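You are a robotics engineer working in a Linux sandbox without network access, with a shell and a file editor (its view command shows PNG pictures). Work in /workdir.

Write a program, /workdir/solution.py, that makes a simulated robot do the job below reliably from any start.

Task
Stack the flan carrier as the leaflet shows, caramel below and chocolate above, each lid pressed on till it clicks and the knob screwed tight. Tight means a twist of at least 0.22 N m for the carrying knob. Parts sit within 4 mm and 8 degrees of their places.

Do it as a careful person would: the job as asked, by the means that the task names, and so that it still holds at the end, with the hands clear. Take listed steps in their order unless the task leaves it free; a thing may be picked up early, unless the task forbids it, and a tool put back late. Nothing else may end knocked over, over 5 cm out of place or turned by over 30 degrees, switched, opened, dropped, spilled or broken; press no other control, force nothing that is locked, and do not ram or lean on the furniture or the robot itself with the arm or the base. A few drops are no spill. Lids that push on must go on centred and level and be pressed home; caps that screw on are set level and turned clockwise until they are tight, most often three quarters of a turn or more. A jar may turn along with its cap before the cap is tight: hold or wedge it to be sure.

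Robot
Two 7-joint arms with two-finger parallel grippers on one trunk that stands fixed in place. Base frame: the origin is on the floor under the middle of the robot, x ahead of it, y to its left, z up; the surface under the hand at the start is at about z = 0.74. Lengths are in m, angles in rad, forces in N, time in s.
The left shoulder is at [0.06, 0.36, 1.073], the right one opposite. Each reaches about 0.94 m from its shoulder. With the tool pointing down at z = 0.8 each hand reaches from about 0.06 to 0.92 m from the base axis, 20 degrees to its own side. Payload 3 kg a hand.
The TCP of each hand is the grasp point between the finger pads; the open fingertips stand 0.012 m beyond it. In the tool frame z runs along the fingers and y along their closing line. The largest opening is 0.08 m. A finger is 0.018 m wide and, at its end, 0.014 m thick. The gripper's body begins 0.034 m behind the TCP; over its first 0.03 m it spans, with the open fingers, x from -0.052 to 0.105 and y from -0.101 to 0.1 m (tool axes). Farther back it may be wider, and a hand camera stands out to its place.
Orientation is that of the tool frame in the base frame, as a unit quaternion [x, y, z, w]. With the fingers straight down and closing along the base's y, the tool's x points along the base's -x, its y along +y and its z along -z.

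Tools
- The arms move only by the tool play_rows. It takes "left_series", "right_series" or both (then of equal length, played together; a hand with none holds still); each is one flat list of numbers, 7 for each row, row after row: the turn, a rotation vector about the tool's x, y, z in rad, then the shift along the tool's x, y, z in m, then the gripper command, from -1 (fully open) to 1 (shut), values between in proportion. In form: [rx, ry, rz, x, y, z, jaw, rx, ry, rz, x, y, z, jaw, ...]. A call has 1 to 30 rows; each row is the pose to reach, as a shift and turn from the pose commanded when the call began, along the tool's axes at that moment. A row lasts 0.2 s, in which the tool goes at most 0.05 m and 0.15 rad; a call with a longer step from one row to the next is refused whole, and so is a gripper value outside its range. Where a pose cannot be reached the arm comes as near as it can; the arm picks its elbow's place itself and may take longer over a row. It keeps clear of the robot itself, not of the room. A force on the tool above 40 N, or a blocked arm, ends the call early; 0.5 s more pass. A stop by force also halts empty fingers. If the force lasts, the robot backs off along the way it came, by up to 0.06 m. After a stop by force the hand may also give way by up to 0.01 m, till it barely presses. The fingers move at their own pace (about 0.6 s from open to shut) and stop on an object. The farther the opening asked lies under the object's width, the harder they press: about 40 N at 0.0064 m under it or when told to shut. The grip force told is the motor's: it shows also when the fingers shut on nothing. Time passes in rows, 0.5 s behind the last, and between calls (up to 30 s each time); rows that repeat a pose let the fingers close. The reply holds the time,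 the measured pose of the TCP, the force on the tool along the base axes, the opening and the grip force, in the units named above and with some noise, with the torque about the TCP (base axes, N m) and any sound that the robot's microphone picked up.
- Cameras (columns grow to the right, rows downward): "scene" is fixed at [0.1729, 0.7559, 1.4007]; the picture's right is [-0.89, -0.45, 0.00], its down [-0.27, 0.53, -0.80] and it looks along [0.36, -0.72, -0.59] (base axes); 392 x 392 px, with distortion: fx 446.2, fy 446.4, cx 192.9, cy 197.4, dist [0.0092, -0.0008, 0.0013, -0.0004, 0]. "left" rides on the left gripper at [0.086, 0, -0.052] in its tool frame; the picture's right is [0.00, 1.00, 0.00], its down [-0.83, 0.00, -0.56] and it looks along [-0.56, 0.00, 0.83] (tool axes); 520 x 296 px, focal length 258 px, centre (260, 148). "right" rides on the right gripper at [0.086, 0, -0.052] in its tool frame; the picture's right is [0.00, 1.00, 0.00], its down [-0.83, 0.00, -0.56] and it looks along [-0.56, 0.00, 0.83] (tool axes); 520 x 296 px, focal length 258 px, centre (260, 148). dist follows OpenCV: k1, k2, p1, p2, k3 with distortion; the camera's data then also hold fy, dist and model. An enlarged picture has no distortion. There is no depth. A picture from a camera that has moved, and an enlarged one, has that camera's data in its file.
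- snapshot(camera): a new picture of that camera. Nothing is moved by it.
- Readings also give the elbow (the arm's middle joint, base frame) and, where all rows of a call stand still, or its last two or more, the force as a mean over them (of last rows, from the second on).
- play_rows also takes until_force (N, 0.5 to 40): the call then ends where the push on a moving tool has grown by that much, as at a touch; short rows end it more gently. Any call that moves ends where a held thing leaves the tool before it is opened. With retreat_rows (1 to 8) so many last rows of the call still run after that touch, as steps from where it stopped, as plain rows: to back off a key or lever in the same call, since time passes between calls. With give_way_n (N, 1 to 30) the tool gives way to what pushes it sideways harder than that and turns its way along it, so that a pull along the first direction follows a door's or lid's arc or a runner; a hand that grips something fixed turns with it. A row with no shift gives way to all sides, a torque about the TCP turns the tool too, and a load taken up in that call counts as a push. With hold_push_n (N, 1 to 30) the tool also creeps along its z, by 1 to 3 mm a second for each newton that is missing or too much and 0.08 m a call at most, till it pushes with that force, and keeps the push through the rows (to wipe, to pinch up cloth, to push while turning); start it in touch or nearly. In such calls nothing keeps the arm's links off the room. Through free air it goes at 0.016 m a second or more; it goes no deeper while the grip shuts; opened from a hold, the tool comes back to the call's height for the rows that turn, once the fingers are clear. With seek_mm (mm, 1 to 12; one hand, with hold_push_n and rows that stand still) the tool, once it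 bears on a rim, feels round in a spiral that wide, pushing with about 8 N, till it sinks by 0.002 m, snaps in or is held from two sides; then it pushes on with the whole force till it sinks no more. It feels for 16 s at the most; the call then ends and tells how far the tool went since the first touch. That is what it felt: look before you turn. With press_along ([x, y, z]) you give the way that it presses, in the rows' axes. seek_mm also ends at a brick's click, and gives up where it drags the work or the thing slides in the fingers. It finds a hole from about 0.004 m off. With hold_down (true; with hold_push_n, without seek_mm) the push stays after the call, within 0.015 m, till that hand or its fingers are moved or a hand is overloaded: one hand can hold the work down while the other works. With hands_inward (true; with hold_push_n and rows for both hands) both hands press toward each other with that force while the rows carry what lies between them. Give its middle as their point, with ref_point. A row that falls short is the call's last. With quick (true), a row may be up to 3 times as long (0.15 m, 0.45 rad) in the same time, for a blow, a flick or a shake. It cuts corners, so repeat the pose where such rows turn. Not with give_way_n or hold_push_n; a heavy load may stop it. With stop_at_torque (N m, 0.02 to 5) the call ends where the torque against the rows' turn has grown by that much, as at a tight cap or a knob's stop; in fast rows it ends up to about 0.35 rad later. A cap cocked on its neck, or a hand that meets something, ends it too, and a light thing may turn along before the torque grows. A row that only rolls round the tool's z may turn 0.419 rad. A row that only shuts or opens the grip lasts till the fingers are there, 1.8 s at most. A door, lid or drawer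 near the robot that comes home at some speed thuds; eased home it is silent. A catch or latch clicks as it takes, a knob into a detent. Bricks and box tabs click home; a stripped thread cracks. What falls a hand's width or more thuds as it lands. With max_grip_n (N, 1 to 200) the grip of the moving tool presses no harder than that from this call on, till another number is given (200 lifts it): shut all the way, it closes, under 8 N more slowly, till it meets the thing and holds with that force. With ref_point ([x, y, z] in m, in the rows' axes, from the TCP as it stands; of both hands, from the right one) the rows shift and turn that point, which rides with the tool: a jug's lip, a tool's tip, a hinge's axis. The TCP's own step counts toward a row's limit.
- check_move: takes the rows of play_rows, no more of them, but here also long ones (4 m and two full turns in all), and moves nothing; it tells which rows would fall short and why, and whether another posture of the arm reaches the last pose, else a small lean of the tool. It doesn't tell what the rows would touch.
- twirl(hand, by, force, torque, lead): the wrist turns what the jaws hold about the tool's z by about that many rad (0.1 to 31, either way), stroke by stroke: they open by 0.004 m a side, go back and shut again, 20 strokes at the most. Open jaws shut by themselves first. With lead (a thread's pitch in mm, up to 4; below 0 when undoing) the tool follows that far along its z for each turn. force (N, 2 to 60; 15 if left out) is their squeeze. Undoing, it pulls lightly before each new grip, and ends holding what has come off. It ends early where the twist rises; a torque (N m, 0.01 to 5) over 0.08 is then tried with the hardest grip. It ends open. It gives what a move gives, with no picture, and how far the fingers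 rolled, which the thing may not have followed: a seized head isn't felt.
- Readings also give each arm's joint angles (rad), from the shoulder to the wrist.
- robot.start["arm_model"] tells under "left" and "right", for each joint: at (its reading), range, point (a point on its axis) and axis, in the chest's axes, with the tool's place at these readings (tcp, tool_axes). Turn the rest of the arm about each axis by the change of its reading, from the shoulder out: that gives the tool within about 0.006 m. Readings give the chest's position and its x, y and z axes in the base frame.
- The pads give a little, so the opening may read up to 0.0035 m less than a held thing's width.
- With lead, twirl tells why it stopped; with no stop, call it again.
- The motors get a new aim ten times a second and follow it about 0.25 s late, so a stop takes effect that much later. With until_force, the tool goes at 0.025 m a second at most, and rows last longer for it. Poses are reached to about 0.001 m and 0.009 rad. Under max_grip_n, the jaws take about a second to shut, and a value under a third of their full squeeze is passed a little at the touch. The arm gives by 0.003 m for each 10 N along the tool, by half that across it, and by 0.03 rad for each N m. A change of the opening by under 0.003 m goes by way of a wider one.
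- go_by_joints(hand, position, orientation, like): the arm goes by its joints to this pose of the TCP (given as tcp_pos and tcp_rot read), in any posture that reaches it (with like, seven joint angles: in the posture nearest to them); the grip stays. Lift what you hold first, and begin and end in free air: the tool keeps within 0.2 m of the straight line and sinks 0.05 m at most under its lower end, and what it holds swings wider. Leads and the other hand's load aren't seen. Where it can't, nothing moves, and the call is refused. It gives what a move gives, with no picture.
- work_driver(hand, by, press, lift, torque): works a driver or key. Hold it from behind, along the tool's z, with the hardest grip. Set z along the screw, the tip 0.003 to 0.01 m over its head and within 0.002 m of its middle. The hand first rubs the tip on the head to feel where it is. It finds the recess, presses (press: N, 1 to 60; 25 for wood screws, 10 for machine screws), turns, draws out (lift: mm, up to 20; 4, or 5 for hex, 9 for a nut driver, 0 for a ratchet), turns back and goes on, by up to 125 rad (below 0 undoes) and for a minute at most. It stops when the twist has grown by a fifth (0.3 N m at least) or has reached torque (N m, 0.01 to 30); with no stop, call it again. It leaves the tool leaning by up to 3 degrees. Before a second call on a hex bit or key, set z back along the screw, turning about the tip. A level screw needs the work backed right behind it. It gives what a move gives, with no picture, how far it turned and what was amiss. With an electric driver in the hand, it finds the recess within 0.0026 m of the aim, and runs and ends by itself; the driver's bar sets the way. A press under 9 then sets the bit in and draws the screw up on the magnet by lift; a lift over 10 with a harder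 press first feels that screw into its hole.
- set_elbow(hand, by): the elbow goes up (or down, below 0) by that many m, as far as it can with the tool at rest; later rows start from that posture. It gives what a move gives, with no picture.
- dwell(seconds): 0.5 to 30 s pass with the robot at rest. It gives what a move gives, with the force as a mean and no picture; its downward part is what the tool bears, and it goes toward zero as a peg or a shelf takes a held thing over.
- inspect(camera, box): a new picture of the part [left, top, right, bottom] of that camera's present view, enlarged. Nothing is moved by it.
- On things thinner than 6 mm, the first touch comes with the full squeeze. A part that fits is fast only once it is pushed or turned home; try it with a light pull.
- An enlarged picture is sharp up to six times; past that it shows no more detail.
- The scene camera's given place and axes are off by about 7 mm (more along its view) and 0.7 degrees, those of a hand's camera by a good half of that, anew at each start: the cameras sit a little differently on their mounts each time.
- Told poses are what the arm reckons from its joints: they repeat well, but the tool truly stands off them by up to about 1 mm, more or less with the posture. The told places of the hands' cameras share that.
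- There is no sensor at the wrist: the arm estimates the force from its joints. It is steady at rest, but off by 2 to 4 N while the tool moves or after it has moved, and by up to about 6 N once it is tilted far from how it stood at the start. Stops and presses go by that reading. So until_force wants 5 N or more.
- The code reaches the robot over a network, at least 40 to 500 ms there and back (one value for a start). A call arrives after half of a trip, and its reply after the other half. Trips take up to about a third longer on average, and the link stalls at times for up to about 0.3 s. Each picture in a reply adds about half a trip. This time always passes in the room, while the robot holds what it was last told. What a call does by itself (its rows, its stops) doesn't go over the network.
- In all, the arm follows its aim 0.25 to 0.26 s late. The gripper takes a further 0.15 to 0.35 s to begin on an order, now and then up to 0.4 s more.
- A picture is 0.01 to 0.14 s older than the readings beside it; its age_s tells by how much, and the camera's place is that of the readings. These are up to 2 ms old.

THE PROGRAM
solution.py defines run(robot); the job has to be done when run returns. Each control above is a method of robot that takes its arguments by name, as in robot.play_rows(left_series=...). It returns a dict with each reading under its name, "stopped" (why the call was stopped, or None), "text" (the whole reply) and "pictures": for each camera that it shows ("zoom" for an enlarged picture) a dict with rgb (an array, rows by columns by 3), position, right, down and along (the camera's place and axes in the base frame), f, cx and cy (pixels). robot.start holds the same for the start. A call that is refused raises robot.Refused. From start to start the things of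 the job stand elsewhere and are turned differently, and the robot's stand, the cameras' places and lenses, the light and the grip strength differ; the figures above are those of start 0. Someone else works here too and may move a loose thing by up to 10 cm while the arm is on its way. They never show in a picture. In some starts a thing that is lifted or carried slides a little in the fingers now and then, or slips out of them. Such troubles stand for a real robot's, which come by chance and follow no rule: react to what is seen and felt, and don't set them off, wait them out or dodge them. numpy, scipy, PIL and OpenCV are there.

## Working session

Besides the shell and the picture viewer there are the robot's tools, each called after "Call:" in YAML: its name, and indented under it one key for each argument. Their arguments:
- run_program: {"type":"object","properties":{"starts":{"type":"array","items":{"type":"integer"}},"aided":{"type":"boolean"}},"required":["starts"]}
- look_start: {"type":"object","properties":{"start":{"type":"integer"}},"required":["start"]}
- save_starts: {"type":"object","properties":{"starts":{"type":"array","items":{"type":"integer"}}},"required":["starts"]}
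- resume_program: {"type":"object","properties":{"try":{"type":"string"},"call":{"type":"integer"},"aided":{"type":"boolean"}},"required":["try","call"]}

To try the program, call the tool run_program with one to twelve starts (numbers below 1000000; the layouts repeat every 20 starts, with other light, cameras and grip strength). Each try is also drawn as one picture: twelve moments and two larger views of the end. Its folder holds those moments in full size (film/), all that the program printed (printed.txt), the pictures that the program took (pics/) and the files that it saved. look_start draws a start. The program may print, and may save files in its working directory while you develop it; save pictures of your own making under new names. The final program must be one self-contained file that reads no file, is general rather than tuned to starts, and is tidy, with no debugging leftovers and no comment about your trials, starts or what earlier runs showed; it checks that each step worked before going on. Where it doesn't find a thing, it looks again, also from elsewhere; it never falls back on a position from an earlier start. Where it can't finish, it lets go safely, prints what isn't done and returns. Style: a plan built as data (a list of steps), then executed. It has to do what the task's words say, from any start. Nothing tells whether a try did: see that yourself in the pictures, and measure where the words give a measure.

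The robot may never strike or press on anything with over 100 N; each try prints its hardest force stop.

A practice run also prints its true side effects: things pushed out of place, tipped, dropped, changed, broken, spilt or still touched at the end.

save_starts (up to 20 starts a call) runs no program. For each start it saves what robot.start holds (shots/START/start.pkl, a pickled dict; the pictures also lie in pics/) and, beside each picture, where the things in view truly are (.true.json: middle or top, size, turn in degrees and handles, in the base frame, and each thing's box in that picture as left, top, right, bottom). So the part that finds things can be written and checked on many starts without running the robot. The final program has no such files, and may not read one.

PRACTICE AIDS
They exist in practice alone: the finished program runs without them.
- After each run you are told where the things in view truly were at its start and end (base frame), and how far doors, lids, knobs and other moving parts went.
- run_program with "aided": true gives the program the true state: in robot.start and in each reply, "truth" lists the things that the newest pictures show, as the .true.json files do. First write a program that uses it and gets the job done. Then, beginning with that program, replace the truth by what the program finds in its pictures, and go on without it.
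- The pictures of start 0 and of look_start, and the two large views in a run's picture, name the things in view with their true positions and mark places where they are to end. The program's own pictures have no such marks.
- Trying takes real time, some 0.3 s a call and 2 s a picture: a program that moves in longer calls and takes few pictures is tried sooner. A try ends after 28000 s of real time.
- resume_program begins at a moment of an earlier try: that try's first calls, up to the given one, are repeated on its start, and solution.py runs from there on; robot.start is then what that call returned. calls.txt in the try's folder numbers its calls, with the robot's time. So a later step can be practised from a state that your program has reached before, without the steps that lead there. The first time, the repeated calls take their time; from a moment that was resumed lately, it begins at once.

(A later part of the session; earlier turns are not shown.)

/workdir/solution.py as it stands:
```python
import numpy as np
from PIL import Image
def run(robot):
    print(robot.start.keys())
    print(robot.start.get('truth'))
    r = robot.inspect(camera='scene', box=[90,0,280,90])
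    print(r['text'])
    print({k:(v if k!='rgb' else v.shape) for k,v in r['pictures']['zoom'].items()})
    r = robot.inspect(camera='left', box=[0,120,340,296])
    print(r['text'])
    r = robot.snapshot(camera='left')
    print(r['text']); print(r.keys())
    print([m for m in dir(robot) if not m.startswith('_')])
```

Call:
run_program:
  starts: [19]
  aided: true

```text
start 19: the program ran to its end; ended at 0 s after 3 calls; force stops 0; side effects: none; picture: runs/002_start19/film.png
truly, at the start (base frame, m): flan carrier base middle [0.586, 0.097, 0.808], turned -88.0 degrees; short spacer middle [0.391, -0.198, 0.75], turned 38.0 degrees; cup rack middle [0.473, 0.345, 0.751], turned -90.0 degrees; caramel flan cup middle [0.432, 0.222, 0.76], turned 64.0 degrees; caramel flan cup middle [0.695, -0.082, 0.76], turned -148.0 degrees; caramel flan cup middle [0.721, 0.121, 0.76], turned -141.0 degrees; long spacer middle [0.598, -0.281, 0.76], turned -168.0 degrees; cup rack middle [0.633, 0.408, 0.751], turned 175.0 degrees; chocolate flan cup middle [0.572, 0.227, 0.76], turned -170.0 degrees; chocolate flan cup middle [0.495, -0.085, 0.76], turned -92.0 degrees; chocolate flan cup middle [0.705, 0.233, 0.76], turned 106.0 degrees; thick washer middle [0.391, -0.254, 0.744], turned 114.0 degrees; flan lid middle [0.421, 0.059, 0.751], turned -116.0 degrees; flan lid middle [0.4, -0.088, 0.751], turned -102.0 degrees; flan lid middle [0.477, -0.222, 0.751], turned -139.0 degrees; flan lid middle [0.589, -0.143, 0.751], turned -174.0 degrees
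truly, at the end (base frame, m): flan carrier base middle [0.586, 0.097, 0.808], turned -88.0 degrees; short spacer middle [0.391, -0.198, 0.75], turned 38.0 degrees; cup rack middle [0.473, 0.345, 0.751], turned -90.0 degrees; caramel flan cup middle [0.432, 0.222, 0.76], turned 64.0 degrees; caramel flan cup middle [0.695, -0.082, 0.76], turned -148.0 degrees; caramel flan cup middle [0.721, 0.121, 0.76], turned -141.0 degrees; long spacer middle [0.598, -0.281, 0.76], turned -168.0 degrees; cup rack middle [0.633, 0.408, 0.751], turned 175.0 degrees; chocolate flan cup middle [0.572, 0.227, 0.76], turned -170.0 degrees; chocolate flan cup middle [0.495, -0.085, 0.76], turned -92.0 degrees; chocolate flan cup middle [0.705, 0.233, 0.76], turned 106.0 degrees; thick washer middle [0.391, -0.254, 0.744], turned 114.0 degrees; flan lid middle [0.421, 0.059, 0.751], turned -116.0 degrees; flan lid middle [0.4, -0.088, 0.751], turned -102.0 degrees; flan lid middle [0.477, -0.222, 0.751], turned -139.0 degrees; flan lid middle [0.589, -0.143, 0.751], turned -174.0 degrees
02, 0.02], 'yaw': 38.0, 'tilt': 0, 'foot_top_z': [0.74, 0.76]}, {'name': 'cup rack', 'centre': [0.473, 0.345, 0.751], 'size': [0.141, 0.13, 0.022], 'yaw': -90.0, 'tilt': 0, 'foot_top_z': [0.74, 0.762]}, {'name': 'caramel flan cup', 'centre': [0.432, 0.222, 0.76], 'size': [0.054, 0.054, 0.04], 'yaw': 64.0, 'tilt': 0, 'foot_top_z': [0.74, 0.78]}, {'name': 'caramel flan cup', 'centre': [0.695, -0.082, 0.76], 'size': [0.054, 0.054, 0.04], 'yaw': -148.0, 'tilt': 0, 'foot_top_z': [0.74, 0.78]}, {'name': 'caramel flan cup', 'centre': [0.721, 0.121, 0.76], 'size': [0.054, 0.054, 0.04], 'yaw': -141.0, 'tilt': 0, 'foot_top_z': [0.74, 0.78]}, {'name': 'long spacer', 'centre': [0.598, -0.281, 0.76], 'size': [0.02, 0.02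, 0.04], 'yaw': -168.0, 'tilt': 0, 'foot_top_z': [0.74, 0.78]}, {'name': 'cup rack', 'centre': [0.633, 0.408, 0.751], 'size': [0.141, 0.13, 0.022], 'yaw': 175.0, 'tilt': 0, 'foot_top_z': [0.74, 0.762]}, {'name': 'chocolate flan cup', 'centre': [0.572, 0.227, 0.76], 'size': [0.054, 0.054, 0.04], 'yaw': -170.0, 'tilt': 0, 'foot_top_z': [0.74, 0.78]}, {'name': 'chocolate flan cup', 'centre': [0.495, -0.085, 0.76], 'size': [0.054, 0.054, 0.04], 'yaw': -92.0, 'tilt': 0, 'foot_top_z': [0.74, 0.78]}, {'name': 'chocolate flan cup', 'centre': [0.705, 0.233, 0.76], 'size': [0.054, 0.054, 0.04], 'yaw': 106.0, 'tilt': 0, 'foot_top_z': [0.74, 0.78]}, {'name': 'thick washer', 'centre': [0.391, -0.254, 0.744], 'size': [0.028, 0.028, 0.008], 'yaw': 114.0, 'tilt': 0, 'foot_top_z': [0.74, 0.748]}, {'name': 'flan lid', 'centre': [0.421, 0.059, 0.751], 'size': [0.06, 0.06, 0.023], 'yaw': -116.0, 'tilt': 0, 'foot_top_z': [0.74, 0.763]}, {'name': 'flan lid', 'centre': [0.4, -0.088, 0.751], 'size': [0.06, 0.06, 0.023], 'yaw': -102.0, 'tilt': 0, 'foot_top_z': [0.74, 0.763]}, {'name': 'flan lid', 'centre': [0.477, -0.222, 0.751], 'size': [0.06, 0.06, 0.023], 'yaw': -139.0, 'tilt': 0, 'foot_top_z': [0.74, 0.763]}, {'name': 'flan lid', 'centre': [0.589, -0.143, 0.751], 'size': [0.06, 0.06, 0.023], 'yaw': -174.0, 'tilt': 0, 'foot_top_z': [0.74, 0.763]}]
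2.06 times; it has an f, cx and cy of its own
{'position': array([0.3195, 0.0984, 1.8258]), 'right': array([-0.0215, -0.9998,  0.    ]), 'down': array([-0.9876,  0.0212, -0.1553]), 'along': array([ 0.1552, -0.0033, -0.9879]), 'f': 897.4, 'cx': 212.1, 'cy': 413.3, 'age_s': 0.069, 'rgb': (392, 392, 3)}
1.53 times; it has an f, cx and cy of its own
taken
dict_keys(['stopped', 'text', 'taken', 'truth', 'pictures'])
['Refused', 'start']
```

```bash
cd /workdir; ls -R runs/002_start19; cat runs/002_start19/calls.txt; head -c 1500 runs/002_start19/printed.txt
```

```text
runs/002_start19:
calls.txt
film
film.png
pics
printed.txt
solution.py

runs/002_start19/film:
00_0s.png
01_0s.png
02_0s.png
03_0s.png
04_0s.png
05_0s.png
06_0s.png
07_0s.png
08_0s.png
09_0s.png
10_0s.png
11_0s.png

runs/002_start19/pics:
000_left.json
000_left.png
000_right.json
000_right.png
000_scene.json
000_scene.png
001_zoom.json
001_zoom.png
002_zoom.json
002_zoom.png
003_left.json
003_left.png
1 0.1 s inspect
2 0.1 s inspect
3 0.2 s snapshot
dict_keys(['stopped', 'text', 't', 'left_tcp_pos', 'left_tcp_rot', 'left_contact_force', 'left_torque', 'left_gripper_width', 'left_finger_force', 'left_joint angles', 'left_elbow', 'right_tcp_pos', 'right_tcp_rot', 'right_contact_force', 'right_torque', 'right_gripper_width', 'right_finger_force', 'right_joint angles', 'right_elbow', 'chest position', 'chest axes', 'truth', 'pictures', 'arm_model'])
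[{'name': 'flan carrier base', 'centre': [0.586, 0.097, 0.808], 'size': [0.152, 0.152, 0.137], 'yaw': -88.0, 'tilt': 0, 'foot_top_z': [0.74, 0.877]}, {'name': 'short spacer', 'centre': [0.391, -0.198, 0.75], 'size': [0.02, 0.02, 0.02], 'yaw': 38.0, 'tilt': 0, 'foot_top_z': [0.74, 0.76]}, {'name': 'cup rack', 'centre': [0.473, 0.345, 0.751], 'size': [0.141, 0.13, 0.022], 'yaw': -90.0, 'tilt': 0, 'foot_top_z': [0.74, 0.762]}, {'name': 'caramel flan cup', 'centre': [0.432, 0.222, 0.76], 'size': [0.054, 0.054, 0.04], 'yaw': 64.0, 'tilt': 0, 'foot_top_z': [0.74, 0.78]}, {'name': 'caramel flan cup', 'centre': [0.695, -0.082, 0.76], 'size': [0.054, 0.054, 0.04], 'yaw': -148.0, 'tilt': 0, 'foot_top_z': [0.74, 0.78]}, {'name': 'caramel flan cup', 'centre': [0.721, 0.121, 0.76], 'size': [0.054, 0.054, 0.04], 'yaw': -141.0, 'tilt': 0, 'foot_top_z': [0.74, 0.78]}, {'name': 'long spacer', 'centre': [0.598, -0.281, 0.76], 'size': [0.02, 0.02, 0.04], 'yaw': -168.0, 'tilt': 0, 'foot_top_z': [0.74, 0.78]}, {'name': 'cup rack', 'centre': [0.633, 0.408, 0.751], 'size': [0.141, 0.13, 0.022], 'yaw': 
```

View /workdir/runs/002_start19/film.png

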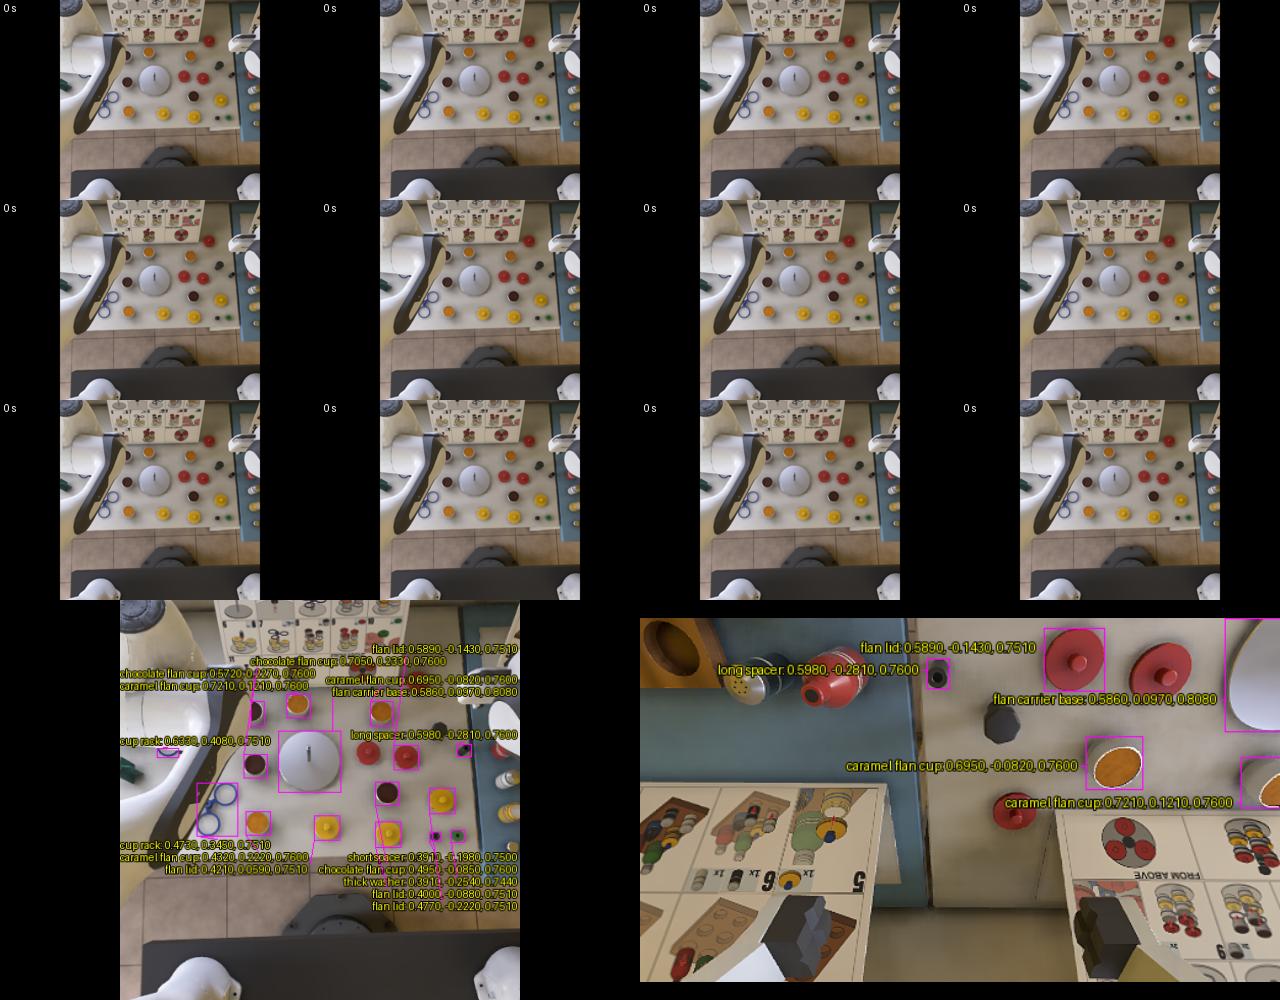

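```bash
cd /workdir; mkdir -p dev; cat > dev/lib0.py <<'EOF'
import numpy as np, math
from scipy.spatial.transform import Rotation as Rot
from PIL import Image
DOWN = np.diag([-1.,1.,-1.])
def Rz(a): return Rot.from_euler('z',a).as_matrix()
def Ry(a): return Rot.from_euler('y',a).as_matrix()
class Arm:
    def __init__(s, robot, side):
        s.r=robot; s.side=side; s.jaw=-1.0
        s.read(robot.start); s.p=s.mp.copy(); s.R=s.mR.copy()
    def read(s, rep):
        s.rep=rep
        s.mp=np.array(rep[s.side+'_tcp_pos']); s.mR=Rot.from_quat(rep[s.side+'_tcp_rot']).as_matrix()
    def move(s,p,R=None,jaw=None,step=0.04,astep=0.13,hold=0,**kw):
        p=np.array(p,float); R=s.R if R is None else R
        jaw=s.jaw if jaw is None else jaw
        while True:
            d=s.R.T@(p-s.p); rv=Rot.from_matrix(s.R.T@R).as_rotvec()
            n=max(1,math.ceil(np.linalg.norm(d)/step),math.ceil(np.linalg.norm(rv)/astep))
            m=min(n,30-hold)
            rows=[]
            for i in range(1,m+1): rows+=list(rv*i/n)+list(d*i/n)+[jaw]
            rows+=rows[-7:]*hold
            rep=getattr(s.r,'play_rows')(**{s.side+'_series':[float(x) for x in rows]},**kw)
            s.read(rep); s.jaw=jaw
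            if rep['stopped']:
                s.p=s.mp.copy(); s.R=s.mR.copy(); return rep
            s.p=s.p+s.R@d*m/n; s.R=s.R@Rot.from_rotvec(rv*m/n).as_matrix()
            if m==n: return rep
EOF
cat dev/lib0.py > solution.py; cat >> solution.py <<'EOF'
def run(robot):
    L=Arm(robot,'left')
    r=L.move([0.66,0.10,1.05],Ry(-0.35)@DOWN)
    print(r['text']); print(r.keys(), r.get('pictures',{}).keys())
    r=L.move([0.60,0.10,1.12],Ry(-0.35)@DOWN)
    r=robot.snapshot(camera='left')
    for y in (0,70):
      for x in (100,200,300):
        robot.inspect(camera='left',box=[x,y,x+140,y+80])
    for y in (140,):
      for x in (100,200,300):
        robot.inspect(camera='left',box=[x,y,x+140,y+80])
EOF
```

```text
(no output)
```

Call:
run_program:
  starts: [19]

```text
start 19: the program ran to its end; ended at 4 s after 12 calls; force stops 0; side effects: none; picture: runs/003_start19/film.png
truly, at the start (base frame, m): flan carrier base middle [0.586, 0.097, 0.808], turned -88.0 degrees; short spacer middle [0.391, -0.198, 0.75], turned 38.0 degrees; cup rack middle [0.473, 0.345, 0.751], turned -90.0 degrees; caramel flan cup middle [0.432, 0.222, 0.76], turned 64.0 degrees; caramel flan cup middle [0.695, -0.082, 0.76], turned -148.0 degrees; caramel flan cup middle [0.721, 0.121, 0.76], turned -141.0 degrees; long spacer middle [0.598, -0.281, 0.76], turned -168.0 degrees; cup rack middle [0.633, 0.408, 0.751], turned 175.0 degrees; chocolate flan cup middle [0.572, 0.227, 0.76], turned -170.0 degrees; chocolate flan cup middle [0.495, -0.085, 0.76], turned -92.0 degrees; chocolate flan cup middle [0.705, 0.233, 0.76], turned 106.0 degrees; thick washer middle [0.391, -0.254, 0.744], turned 114.0 degrees; flan lid middle [0.421, 0.059,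 0.751], turned -116.0 degrees; flan lid middle [0.4, -0.088, 0.751], turned -102.0 degrees; flan lid middle [0.477, -0.222, 0.751], turned -139.0 degrees; flan lid middle [0.589, -0.143, 0.751], turned -174.0 degrees
truly, at the end (base frame, m): flan carrier base middle [0.586, 0.097, 0.808], turned -88.0 degrees; short spacer middle [0.391, -0.198, 0.75], turned 38.0 degrees; cup rack middle [0.473, 0.345, 0.751], turned -90.0 degrees; caramel flan cup middle [0.432, 0.222, 0.76], turned 64.0 degrees; caramel flan cup middle [0.695, -0.082, 0.76], turned -148.0 degrees; caramel flan cup middle [0.721, 0.121, 0.76], turned -141.0 degrees; long spacer middle [0.598, -0.281, 0.76], turned -168.0 degrees; cup rack middle [0.633, 0.408, 0.751], turned 175.0 degrees; chocolate flan cup middle [0.495, -0.085, 0.76], turned -92.0 degrees; chocolate flan cup middle [0.705, 0.233, 0.76], turned 106.0 degrees; thick washer middle [0.391, -0.254, 0.744], turned 114.0 degrees; flan lid middle [0.421, 0.059, 0.751], turned -116.0 degrees; flan lid middle [0.4, -0.088, 0.751], turned -102.0 degrees; flan lid middle [0.477, -0.222, 0.751], turned -139.0 degrees; flan lid middle [0.589, -0.143, 0.751], turned -174.0 degrees; flan lid middle [0.782, -0.184, 0.751], turned 160.0 degrees
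t: 1.6
left_tcp_pos: [0.6603, 0.0994, 1.0509]
left_tcp_rot: [-0.002, 0.985, 0.001, 0.174]
left_contact_force: [0.1, -0.4, 0.0]
left_torque: [0.07, 0.02, 0.08]
left_gripper_width: 0.0801
left_finger_force: 0.1
left_joint angles: [0.265, 0.201, 0.175, 1.963, -0.29, 0.682, 0.632]
left_elbow: [0.194, 0.309, 1.3661]
right_tcp_pos: [0.6113, -0.2608, 1.0444]
right_tcp_rot: [0.0, 1.0, 0.0, 0.0]
right_contact_force: [0.5, -0.5, 0.1]
right_torque: [0.08, -0.08, 0.03]
right_gripper_width: 0.0801
right_finger_force: 0.1
right_joint angles: [0.098, 0.063, 0.08, 2.061, -0.005, 1.016, 0.182]
right_elbow: [0.1609, -0.343, 1.3831]
left joints allow a turn about the tool's z of: [4.363, -1.396]
chest position: [-0.0, -0.0001, 1.0729]
chest axes: [[1.0, 0.0, 0.0001], [0.0, 1.0, -0.0001], [-0.0001, 0.0001, 1.0]]
dict_keys(['stopped', 'text', 't', 'left_tcp_pos', 'left_tcp_rot', 'left_contact_force', 'left_torque', 'left_gripper_width', 'left_finger_force', 'left_joint angles', 'left_elbow', 'right_tcp_pos', 'right_tcp_rot', 'right_contact_force', 'right_torque', 'right_gripper_width', 'right_finger_force', 'right_joint angles', 'right_elbow', "left joints allow a turn about the tool's z of", 'chest position', 'chest axes', 'pictures']) dict_keys([])
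```

```bash
cd /workdir; ls runs/003_start19/pics; python3 -c "
from PIL import Image
im=Image.open('runs/003_start19/pics/003_left.png').rotate(180); im.resize((1040,592),Image.LANCZOS).save('/tmp/a.png')
W=Image.new('RGB',(520*3,297*3))
for i in range(9):
    im=Image.open(f'runs/003_start19/pics/{4+i:03d}_zoom.png'); print(im.size)
    W.paste(im,((i%3)*520,(i//3)*297))
W.rotate(180).save('/tmp/b.png')
"
```

```text
000_left.json
000_left.png
000_right.json
000_right.png
000_scene.json
000_scene.png
003_left.json
003_left.png
004_zoom.json
004_zoom.png
005_zoom.json
005_zoom.png
006_zoom.json
006_zoom.png
007_zoom.json
007_zoom.png
008_zoom.json
008_zoom.png
009_zoom.json
009_zoom.png
010_zoom.json
010_zoom.png
011_zoom.json
011_zoom.png
012_zoom.json
012_zoom.png
(520, 296)
(520, 296)
(520, 296)
(520, 296)
(520, 296)
(520, 296)
(520, 296)
(520, 296)
(520, 296)
```

View /tmp/a.png

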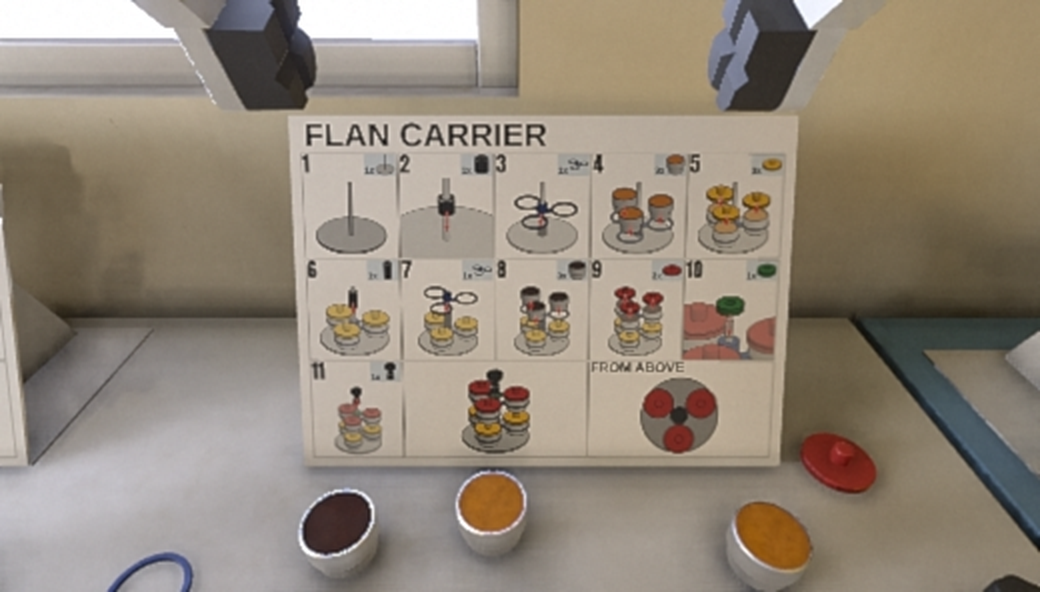

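View /tmp/b.png

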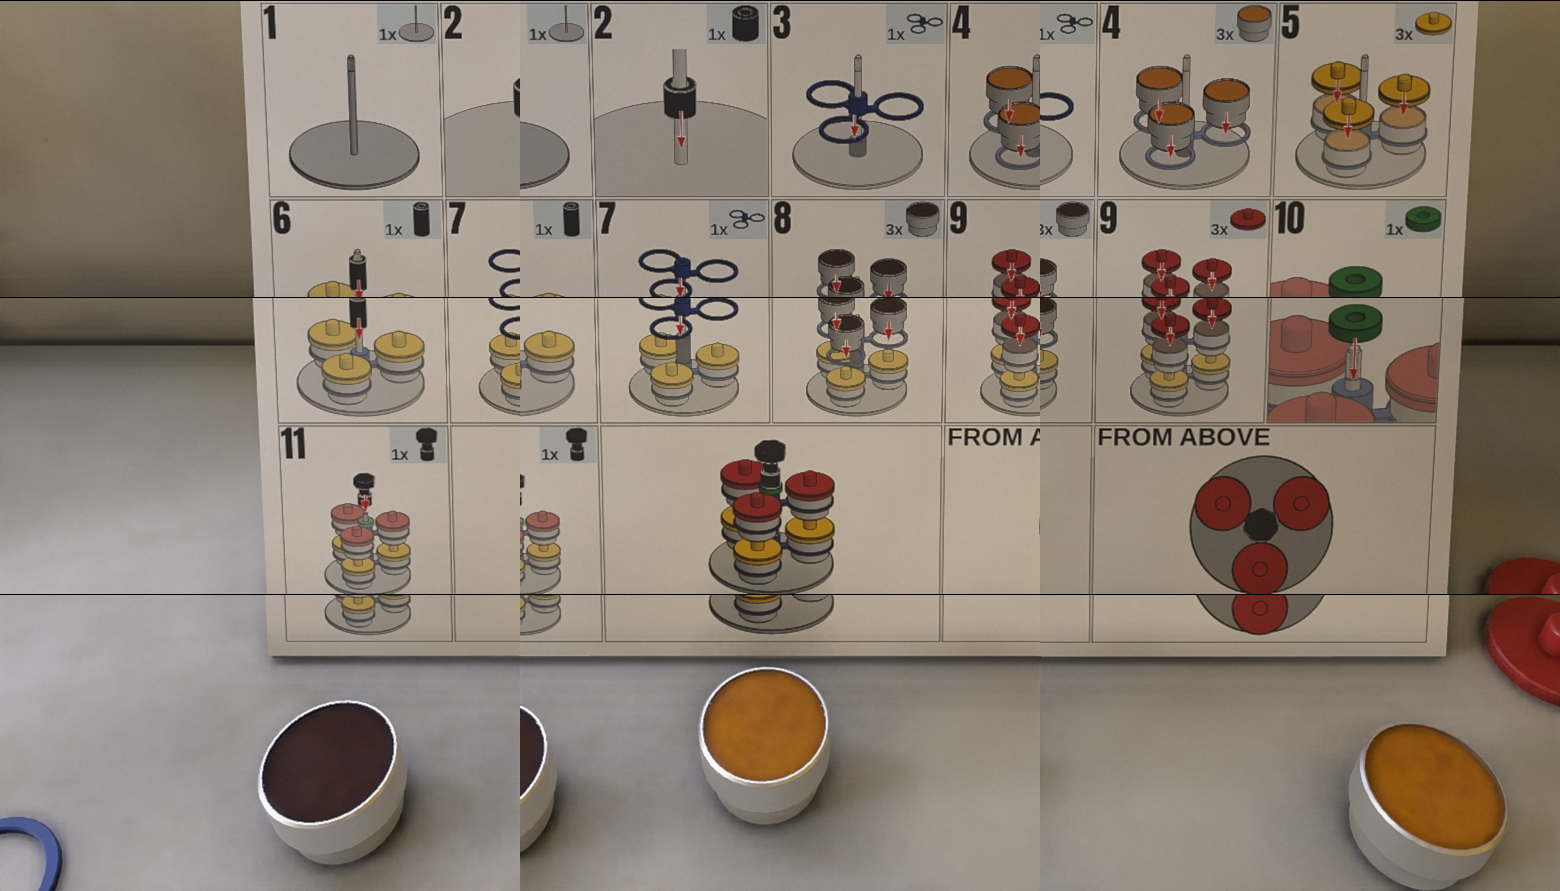

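```bash
cd /workdir
cat >> dev/lib0.py <<'EOF'
def project(pic,P):
    d=np.asarray(P,float)-pic['position']
    z=d@pic['along']
    return np.stack([pic['cx']+pic['f']*(d@pic['right'])/z, pic['cy']+pic['f']*(d@pic['down'])/z],-1)
def zoom(robot,arm,P,rad):
    pos=arm.mp+arm.mR@np.array([0.086,0,-0.052])
    pic=dict(position=pos,right=arm.mR@[0,1,0],down=arm.mR@[-0.8278,0,-0.561],along=arm.mR@[-0.561,0,0.8278],f=258,cx=260,cy=148)
    u,v=project(pic,P); h=258*rad/np.linalg.norm(np.array(P)-pos); h=min(max(h,24),140); w=h*520/296
    u=min(max(u,w),520-w); v=min(max(v,h),296-h)
    return robot.inspect(camera=arm.side,box=[int(u-w),int(v-h),int(u+w),int(v+h)])
def look_pose(P,dist,ang,yaw=0.0):
    """tool pose so that the camera sees P at picture centre from angle ang off vertical"""
    R=Rz(yaw)@Ry(-(ang-math.radians(34.1)))@DOWN
    al=R@np.array([-0.561,0,0.8278])
    cam=np.array(P)-al*dist
    return cam-R@np.array([0.086,0,-0.052]),R
EOF
cat dev/lib0.py > solution.py; cat >> solution.py <<'EOF'
def run(robot):
    L=Arm(robot,'left'); Rr=Arm(robot,'right')
    rad=math.radians
    def see(A,P,dist,ang,r,yaw=0):
        p,R=look_pose(P,dist,rad(ang),rad(yaw))
        A.move([p[0],p[1],max(p[2],A.p[2])],R); rep=A.move(p,R)
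        if rep['stopped']: print(rep['stopped'])
        zoom(robot,A,P,r)
    # left: rack, cup, lid, rod
    see(L,[0.473,0.345,0.75],0.25,5,0.085)
    see(L,[0.473,0.345,0.76],0.25,5,0.02)
    see(L,[0.473,0.345,0.75],0.25,70,0.05)
    see(L,[0.432,0.222,0.76],0.25,75,0.03)
    see(L,[0.421,0.059,0.75],0.25,75,0.03)
    L.move([0.4,0.1,1.05],DOWN)
    see(L,[0.586,0.097,0.86],0.25,75,0.025)
    zoom(robot,L,[0.586,0.097,0.80],0.09)
    L.move([0.4,0.1,1.05],DOWN)
    see(L,[0.586,0.097,0.877],0.22,2,0.02)
    L.move([0.45,0.35,1.05],DOWN)
    see(Rr,[0.391,-0.226,0.75],0.25,5,0.03)
    see(Rr,[0.391,-0.226,0.75],0.25,70,0.03)
    see(Rr,[0.598,-0.281,0.76],0.25,70,0.03)
    see(Rr,[0.66,-0.22,0.77],0.25,75,0.04)
    see(Rr,[0.66,-0.22,0.77],0.25,5,0.04)
EOF
```

```text
(no output)
```

Call:
run_program:
  starts: [19]

```text
start 19: the program ran to its end; ended at 40 s after 40 calls; force stops 0; side effects: none; picture: runs/004_start19/film.png
truly, at the start (base frame, m): flan carrier base middle [0.586, 0.097, 0.808], turned -88.0 degrees; short spacer middle [0.391, -0.198, 0.75], turned 38.0 degrees; cup rack middle [0.473, 0.345, 0.751], turned -90.0 degrees; caramel flan cup middle [0.432, 0.222, 0.76], turned 64.0 degrees; caramel flan cup middle [0.695, -0.082, 0.76], turned -148.0 degrees; caramel flan cup middle [0.721, 0.121, 0.76], turned -141.0 degrees; long spacer middle [0.598, -0.281, 0.76], turned -168.0 degrees; cup rack middle [0.633, 0.408, 0.751], turned 175.0 degrees; chocolate flan cup middle [0.572, 0.227, 0.76], turned -170.0 degrees; chocolate flan cup middle [0.495, -0.085, 0.76], turned -92.0 degrees; chocolate flan cup middle [0.705, 0.233, 0.76], turned 106.0 degrees; thick washer middle [0.391, -0.254, 0.744],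 turned 114.0 degrees; flan lid middle [0.421, 0.059, 0.751], turned -116.0 degrees; flan lid middle [0.4, -0.088, 0.751], turned -102.0 degrees; flan lid middle [0.477, -0.222, 0.751], turned -139.0 degrees; flan lid middle [0.589, -0.143, 0.751], turned -174.0 degrees
truly, at the end (base frame, m): flan carrier base middle [0.586, 0.097, 0.808], turned -88.0 degrees; short spacer middle [0.391, -0.198, 0.75], turned 38.0 degrees; cup rack middle [0.473, 0.345, 0.751], turned -90.0 degrees; caramel flan cup middle [0.432, 0.222, 0.76], turned 64.0 degrees; caramel flan cup middle [0.695, -0.082, 0.76], turned -148.0 degrees; caramel flan cup middle [0.721, 0.121, 0.76], turned -141.0 degrees; long spacer middle [0.598, -0.281, 0.76], turned -168.0 degrees; cup rack middle [0.633, 0.408, 0.751], turned 175.0 degrees; chocolate flan cup middle [0.572, 0.227, 0.76], turned -170.0 degrees; chocolate flan cup middle [0.495, -0.085, 0.76], turned -92.0 degrees; chocolate flan cup middle [0.705, 0.233, 0.76], turned 106.0 degrees; thick washer middle [0.391, -0.254, 0.744], turned 114.0 degrees; flan lid middle [0.421, 0.059, 0.751], turned -116.0 degrees; flan lid middle [0.4, -0.088, 0.751], turned -102.0 degrees; flan lid middle [0.477, -0.222, 0.751], turned -139.0 degrees; flan lid middle [0.589, -0.143, 0.751], turned -174.0 degrees
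```

```bash
cd /workdir; cat > dev/mont.py <<'EOF'
import sys,glob
from PIL import Image, ImageDraw
def mont(files,out,cols=3,rot=True,scale=1.0):
    ims=[Image.open(f).convert('RGB') for f in files]
    if scale!=1: ims=[i.resize((int(i.width*scale),int(i.height*scale)),Image.LANCZOS) for i in ims]
    w=max(i.width for i in ims); h=max(i.height for i in ims)
    W=Image.new('RGB',(w*cols,h*((len(ims)+cols-1)//cols)))
    for k,(f,im) in enumerate(zip(files,ims)):
        if rot and 'scene' not in f and '/film/' not in f: im=im.rotate(180)
        ImageDraw.Draw(im).text((2,2),f.split('/')[-1],fill=(255,0,255))
        W.paste(im,((k%cols)*w,(k//cols)*h))
    W.save(out)
if __name__=='__main__':
    mont(sys.argv[3:],sys.argv[1],int(sys.argv[2]))
EOF
python3 dev/mont.py /tmp/a.png 3 runs/004_start19/pics/*zoom.png
```

```text
(no output)
```

View /tmp/a.png

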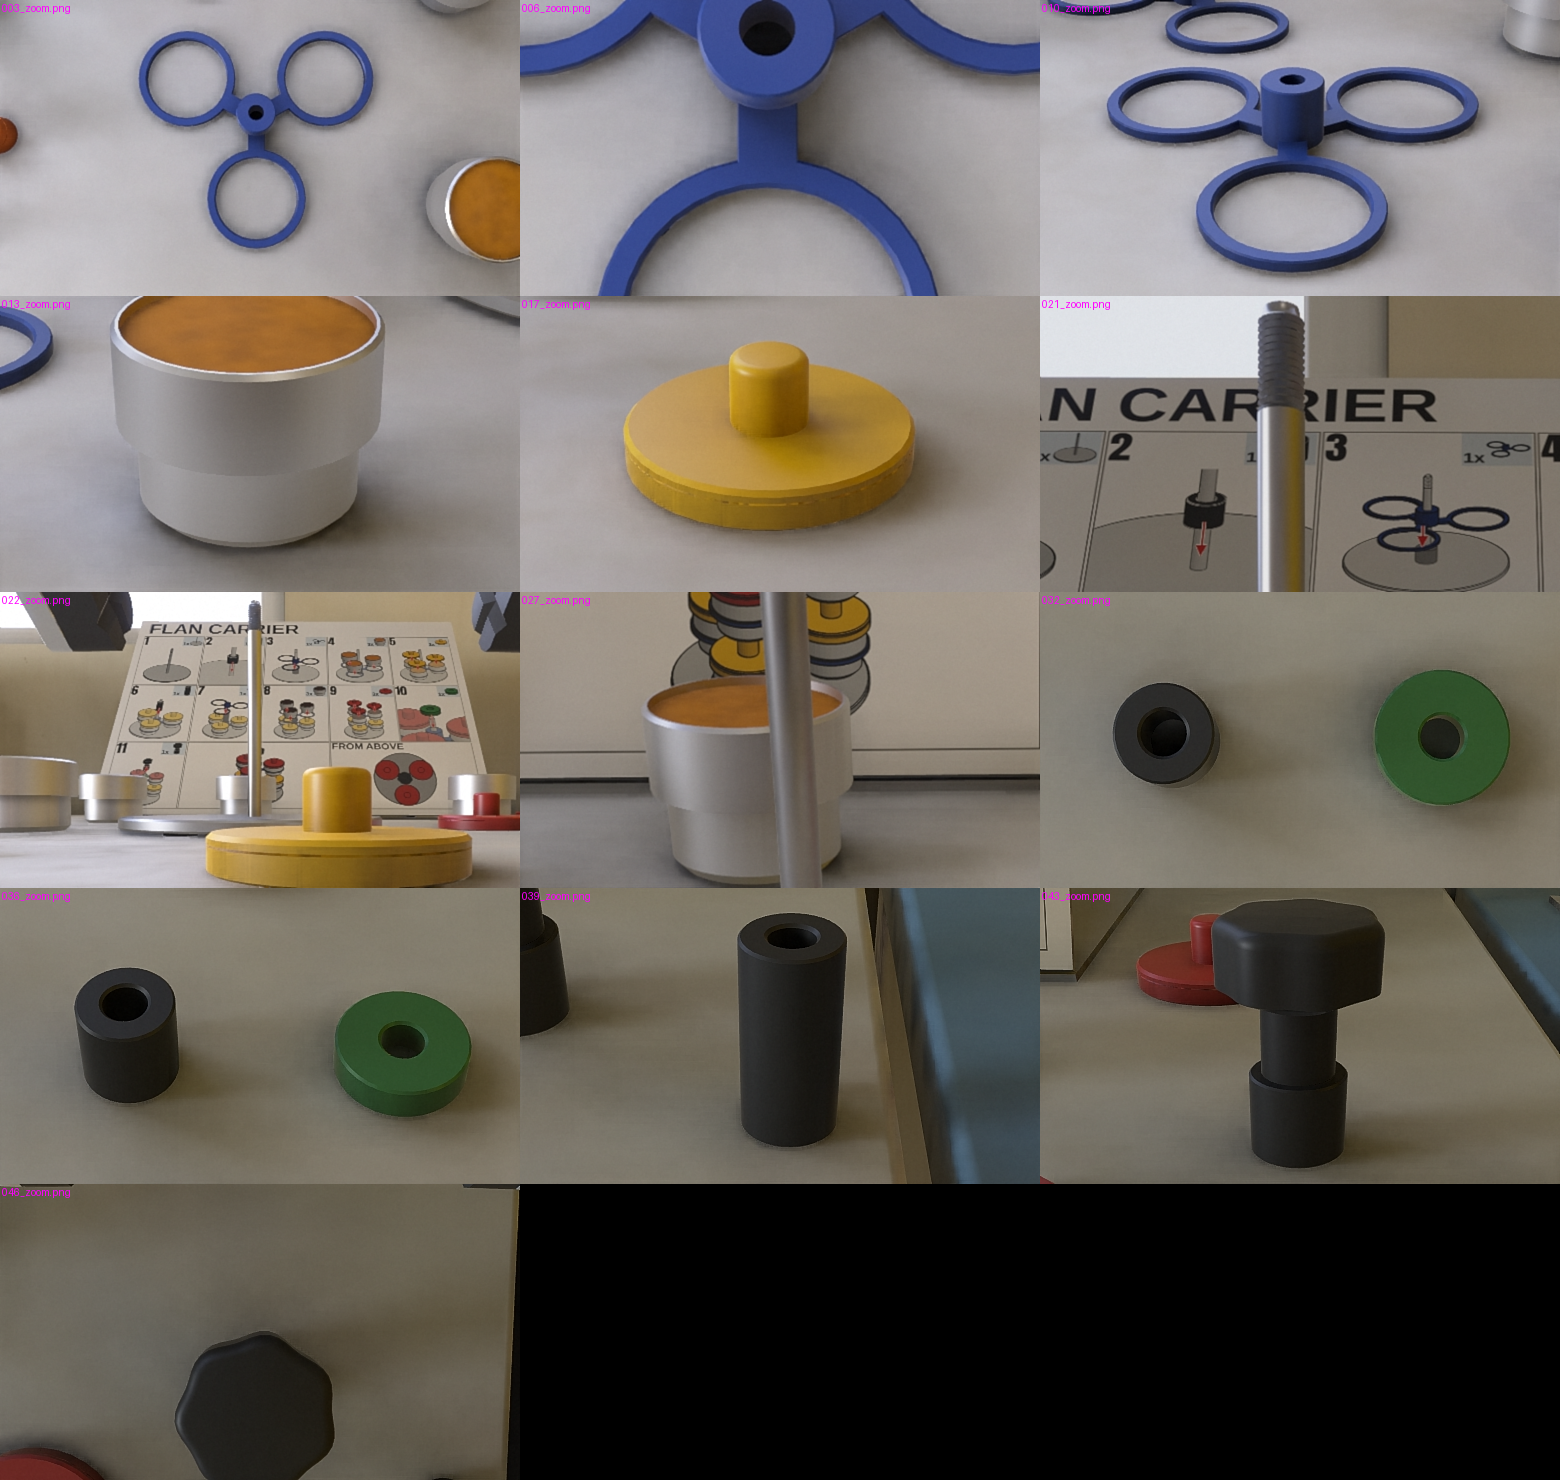

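```bash
cd /workdir; for f in runs/004_start19/pics/*zoom.json; do echo $f $(cat $f); done | cut -c23-; cat runs/004_start19/calls.txt | tr '\n' ';'; ls -la runs/004_start19 runs/004_start19/film; python3 -c "
from PIL import Image
print(Image.open('runs/004_start19/film/'+sorted(__import__('os').listdir('runs/004_start19/film'))[3]).size)"; python3 dev/mont.py /tmp/a.png 4 runs/004_start19/film/*.png
```

```text
003_zoom.json {"position": [0.4507, 0.3461, 0.9997], "right": [0.0015, 1.0, -0.0021], "down": [0.9962, -0.0014, 0.0872], "along": [0.0872, -0.0022, -0.9962], "f": 434.1, "cx": 260.0, "cy": 148.0, "age_s": 0.023}
006_zoom.json {"position": [0.4506, 0.3461, 1.0094], "right": [0.0018, 1.0, -0.0022], "down": [0.9961, -0.0016, 0.0883], "along": [0.0883, -0.0025, -0.9961], "f": 1591.7, "cx": 260.0, "cy": 148.0, "age_s": 0.041}
010_zoom.json {"position": [0.2595, 0.3457, 0.8688], "right": [-0.0011, 1.0, 0.0009], "down": [0.6039, -0.0, 0.797], "along": [0.797, 0.0015, -0.6039], "f": 720.8, "cx": 261.4, "cy": 47.5, "age_s": 0.044}
013_zoom.json {"position": [0.2106, 0.2231, 0.8721], "right": [0.0026, 1.0, 0.0027], "down": [0.5302, -0.0037, 0.8478], "along": [0.8478, -0.0007, -0.5303], "f": 1212.7, "cx": 260.0, "cy": 37.6, "age_s": 0.027}
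017_zoom.json {"position": [0.198, 0.06, 0.8667], "right": [0.0021, 1.0, 0.0023], "down": [0.5309, -0.0031, 0.8474], "along": [0.8474, -0.0006, -0.531], "f": 1232.3, "cx": 260.0, "cy": 52.5, "age_s": 0.024}
021_zoom.json {"position": [0.3178, 0.0678, 0.7585], "right": [-0.0001, 1.0, -0.0016], "down": [0.0049, 0.0016, 1.0], "along": [1.0, 0.0001, -0.0049], "f": 1579.1, "cx": 85.6, "cy": -457.6, "age_s": 0.048}
022_zoom.json {"position": [0.3178, 0.0678, 0.7587], "right": [0.0006, 1.0, -0.0013], "down": [0.0058, 0.0013, 1.0], "along": [1.0, -0.0006, -0.0058], "f": 446.8, "cx": 210.7, "cy": 76.2, "age_s": 0.048}
027_zoom.json {"position": [0.2746, 0.0714, 0.8921], "right": [-0.0035, 1.0, 0.0096], "down": [0.6444, -0.0051, 0.7647], "along": [0.7647, 0.0089, -0.6444], "f": 1591.7, "cx": 99.7, "cy": -616.7, "age_s": 0.042}
032_zoom.json {"position": [0.3704, -0.2251, 0.9992], "right": [-0.0026, 1.0, -0.0019], "down": [0.9959, 0.0027, 0.0906], "along": [0.0906, -0.0017, -0.9959], "f": 1231.4, "cx": 262.4, "cy": 155.2, "age_s": 0.048}
036_zoom.json {"position": [0.2246, -0.2249, 0.9423], "right": [0.0029, 1.0, 0.0009], "down": [0.7063, -0.0026, 0.7079], "along": [0.7079, -0.0014, -0.7063], "f": 1252.5, "cx": 262.4, "cy": 237.8, "age_s": 0.035}
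039_zoom.json {"position": [0.4163, -0.2796, 0.864], "right": [-0.0, 1.0, -0.0004], "down": [0.7071, 0.0003, 0.7071], "along": [0.7071, -0.0003, -0.7071], "f": 1040.5, "cx": 266.0, "cy": -132.2, "age_s": 0.028}
043_zoom.json {"position": [0.4618, -0.2184, 0.8313], "right": [0.0012, 1.0, -0.0022], "down": [0.6447, 0.0008, 0.7645], "along": [0.7645, -0.0023, -0.6447], "f": 764.0, "cx": 263.0, "cy": -142.1, "age_s": 0.045}
046_zoom.json {"position": [0.67, -0.2189, 0.8995], "right": [0.0006, 1.0, -0.0028], "down": [0.9973, -0.0008, -0.0734], "along": [-0.0734, -0.0028, -0.9973], "f": 480.5, "cx": 262.8, "cy": 147.1, "age_s": 0.024}
1 1.4 s play_rows;2 2.9 s play_rows;3 3.0 s inspect;4 3.8 s play_rows;5 4.6 s play_rows;6 4.6 s inspect;7 8.1 s play_rows;8 9.3 s play_rows;9 9.3 s inspect;10 10.8 s play_rows;11 11.6 s play_rows;12 11.7 s inspect;13 13.4 s play_rows;14 14.2 s play_rows;15 14.2 s inspect;16 15.3 s play_rows;17 17.1 s play_rows;18 18.2 s play_rows;19 18.3 s inspect;20 18.4 s inspect;21 20.7 s play_rows;22 21.5 s play_rows;23 22.6 s play_rows;24 22.7 s inspect;25 24.5 s play_rows;26 26.0 s play_rows;27 27.4 s play_rows;28 27.5 s inspect;29 31.1 s play_rows;30 31.9 s play_rows;31 31.9 s inspect;32 33.7 s play_rows;33 34.5 s play_rows;34 34.6 s inspect;35 35.8 s play_rows;36 36.5 s play_rows;37 36.6 s inspect;38 38.9 s play_rows;39 39.7 s play_rows;40 39.7 s inspect;runs/004_start19:
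total 968
drwxr-xr-x 4 agent agent   4096 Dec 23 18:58 .
drwxr-xr-x 5 agent agent   4096 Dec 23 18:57 ..
-rw-r--r-- 1 agent agent    756 Jan  1  1970 calls.txt
drwxr-xr-x 2 agent agent   4096 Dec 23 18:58 film
-rw-r--r-- 1 agent agent 964147 Jan  1  1970 film.png
drwxr-xr-x 2 agent agent   4096 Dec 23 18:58 pics
-rw-r--r-- 1 agent agent      0 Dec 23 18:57 printed.txt
-rw-r--r-- 1 agent agent   3260 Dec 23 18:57 solution.py

runs/004_start19/film:
total 2296
drwxr-xr-x 2 agent agent   4096 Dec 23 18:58 .
drwxr-xr-x 4 agent agent   4096 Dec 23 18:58 ..
-rw-r--r-- 1 agent agent 191543 Jan  1  1970 00_0s.png
-rw-r--r-- 1 agent agent 192520 Jan  1  1970 01_8s.png
-rw-r--r-- 1 agent agent 192520 Jan  1  1970 02_8s.png
-rw-r--r-- 1 agent agent 191572 Jan  1  1970 03_13s.png
-rw-r--r-- 1 agent agent 190402 Jan  1  1970 04_21s.png
-rw-r--r-- 1 agent agent 190402 Jan  1  1970 05_21s.png
-rw-r--r-- 1 agent agent 188282 Jan  1  1970 06_26s.png
-rw-r--r-- 1 agent agent 188282 Jan  1  1970 07_26s.png
-rw-r--r-- 1 agent agent 195023 Jan  1  1970 08_31s.png
-rw-r--r-- 1 agent agent 197743 Jan  1  1970 09_37s.png
-rw-r--r-- 1 agent agent 197743 Jan  1  1970 10_37s.png
-rw-r--r-- 1 agent agent 201041 Jan  1  1970 11_40s.png
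(640, 400)
```

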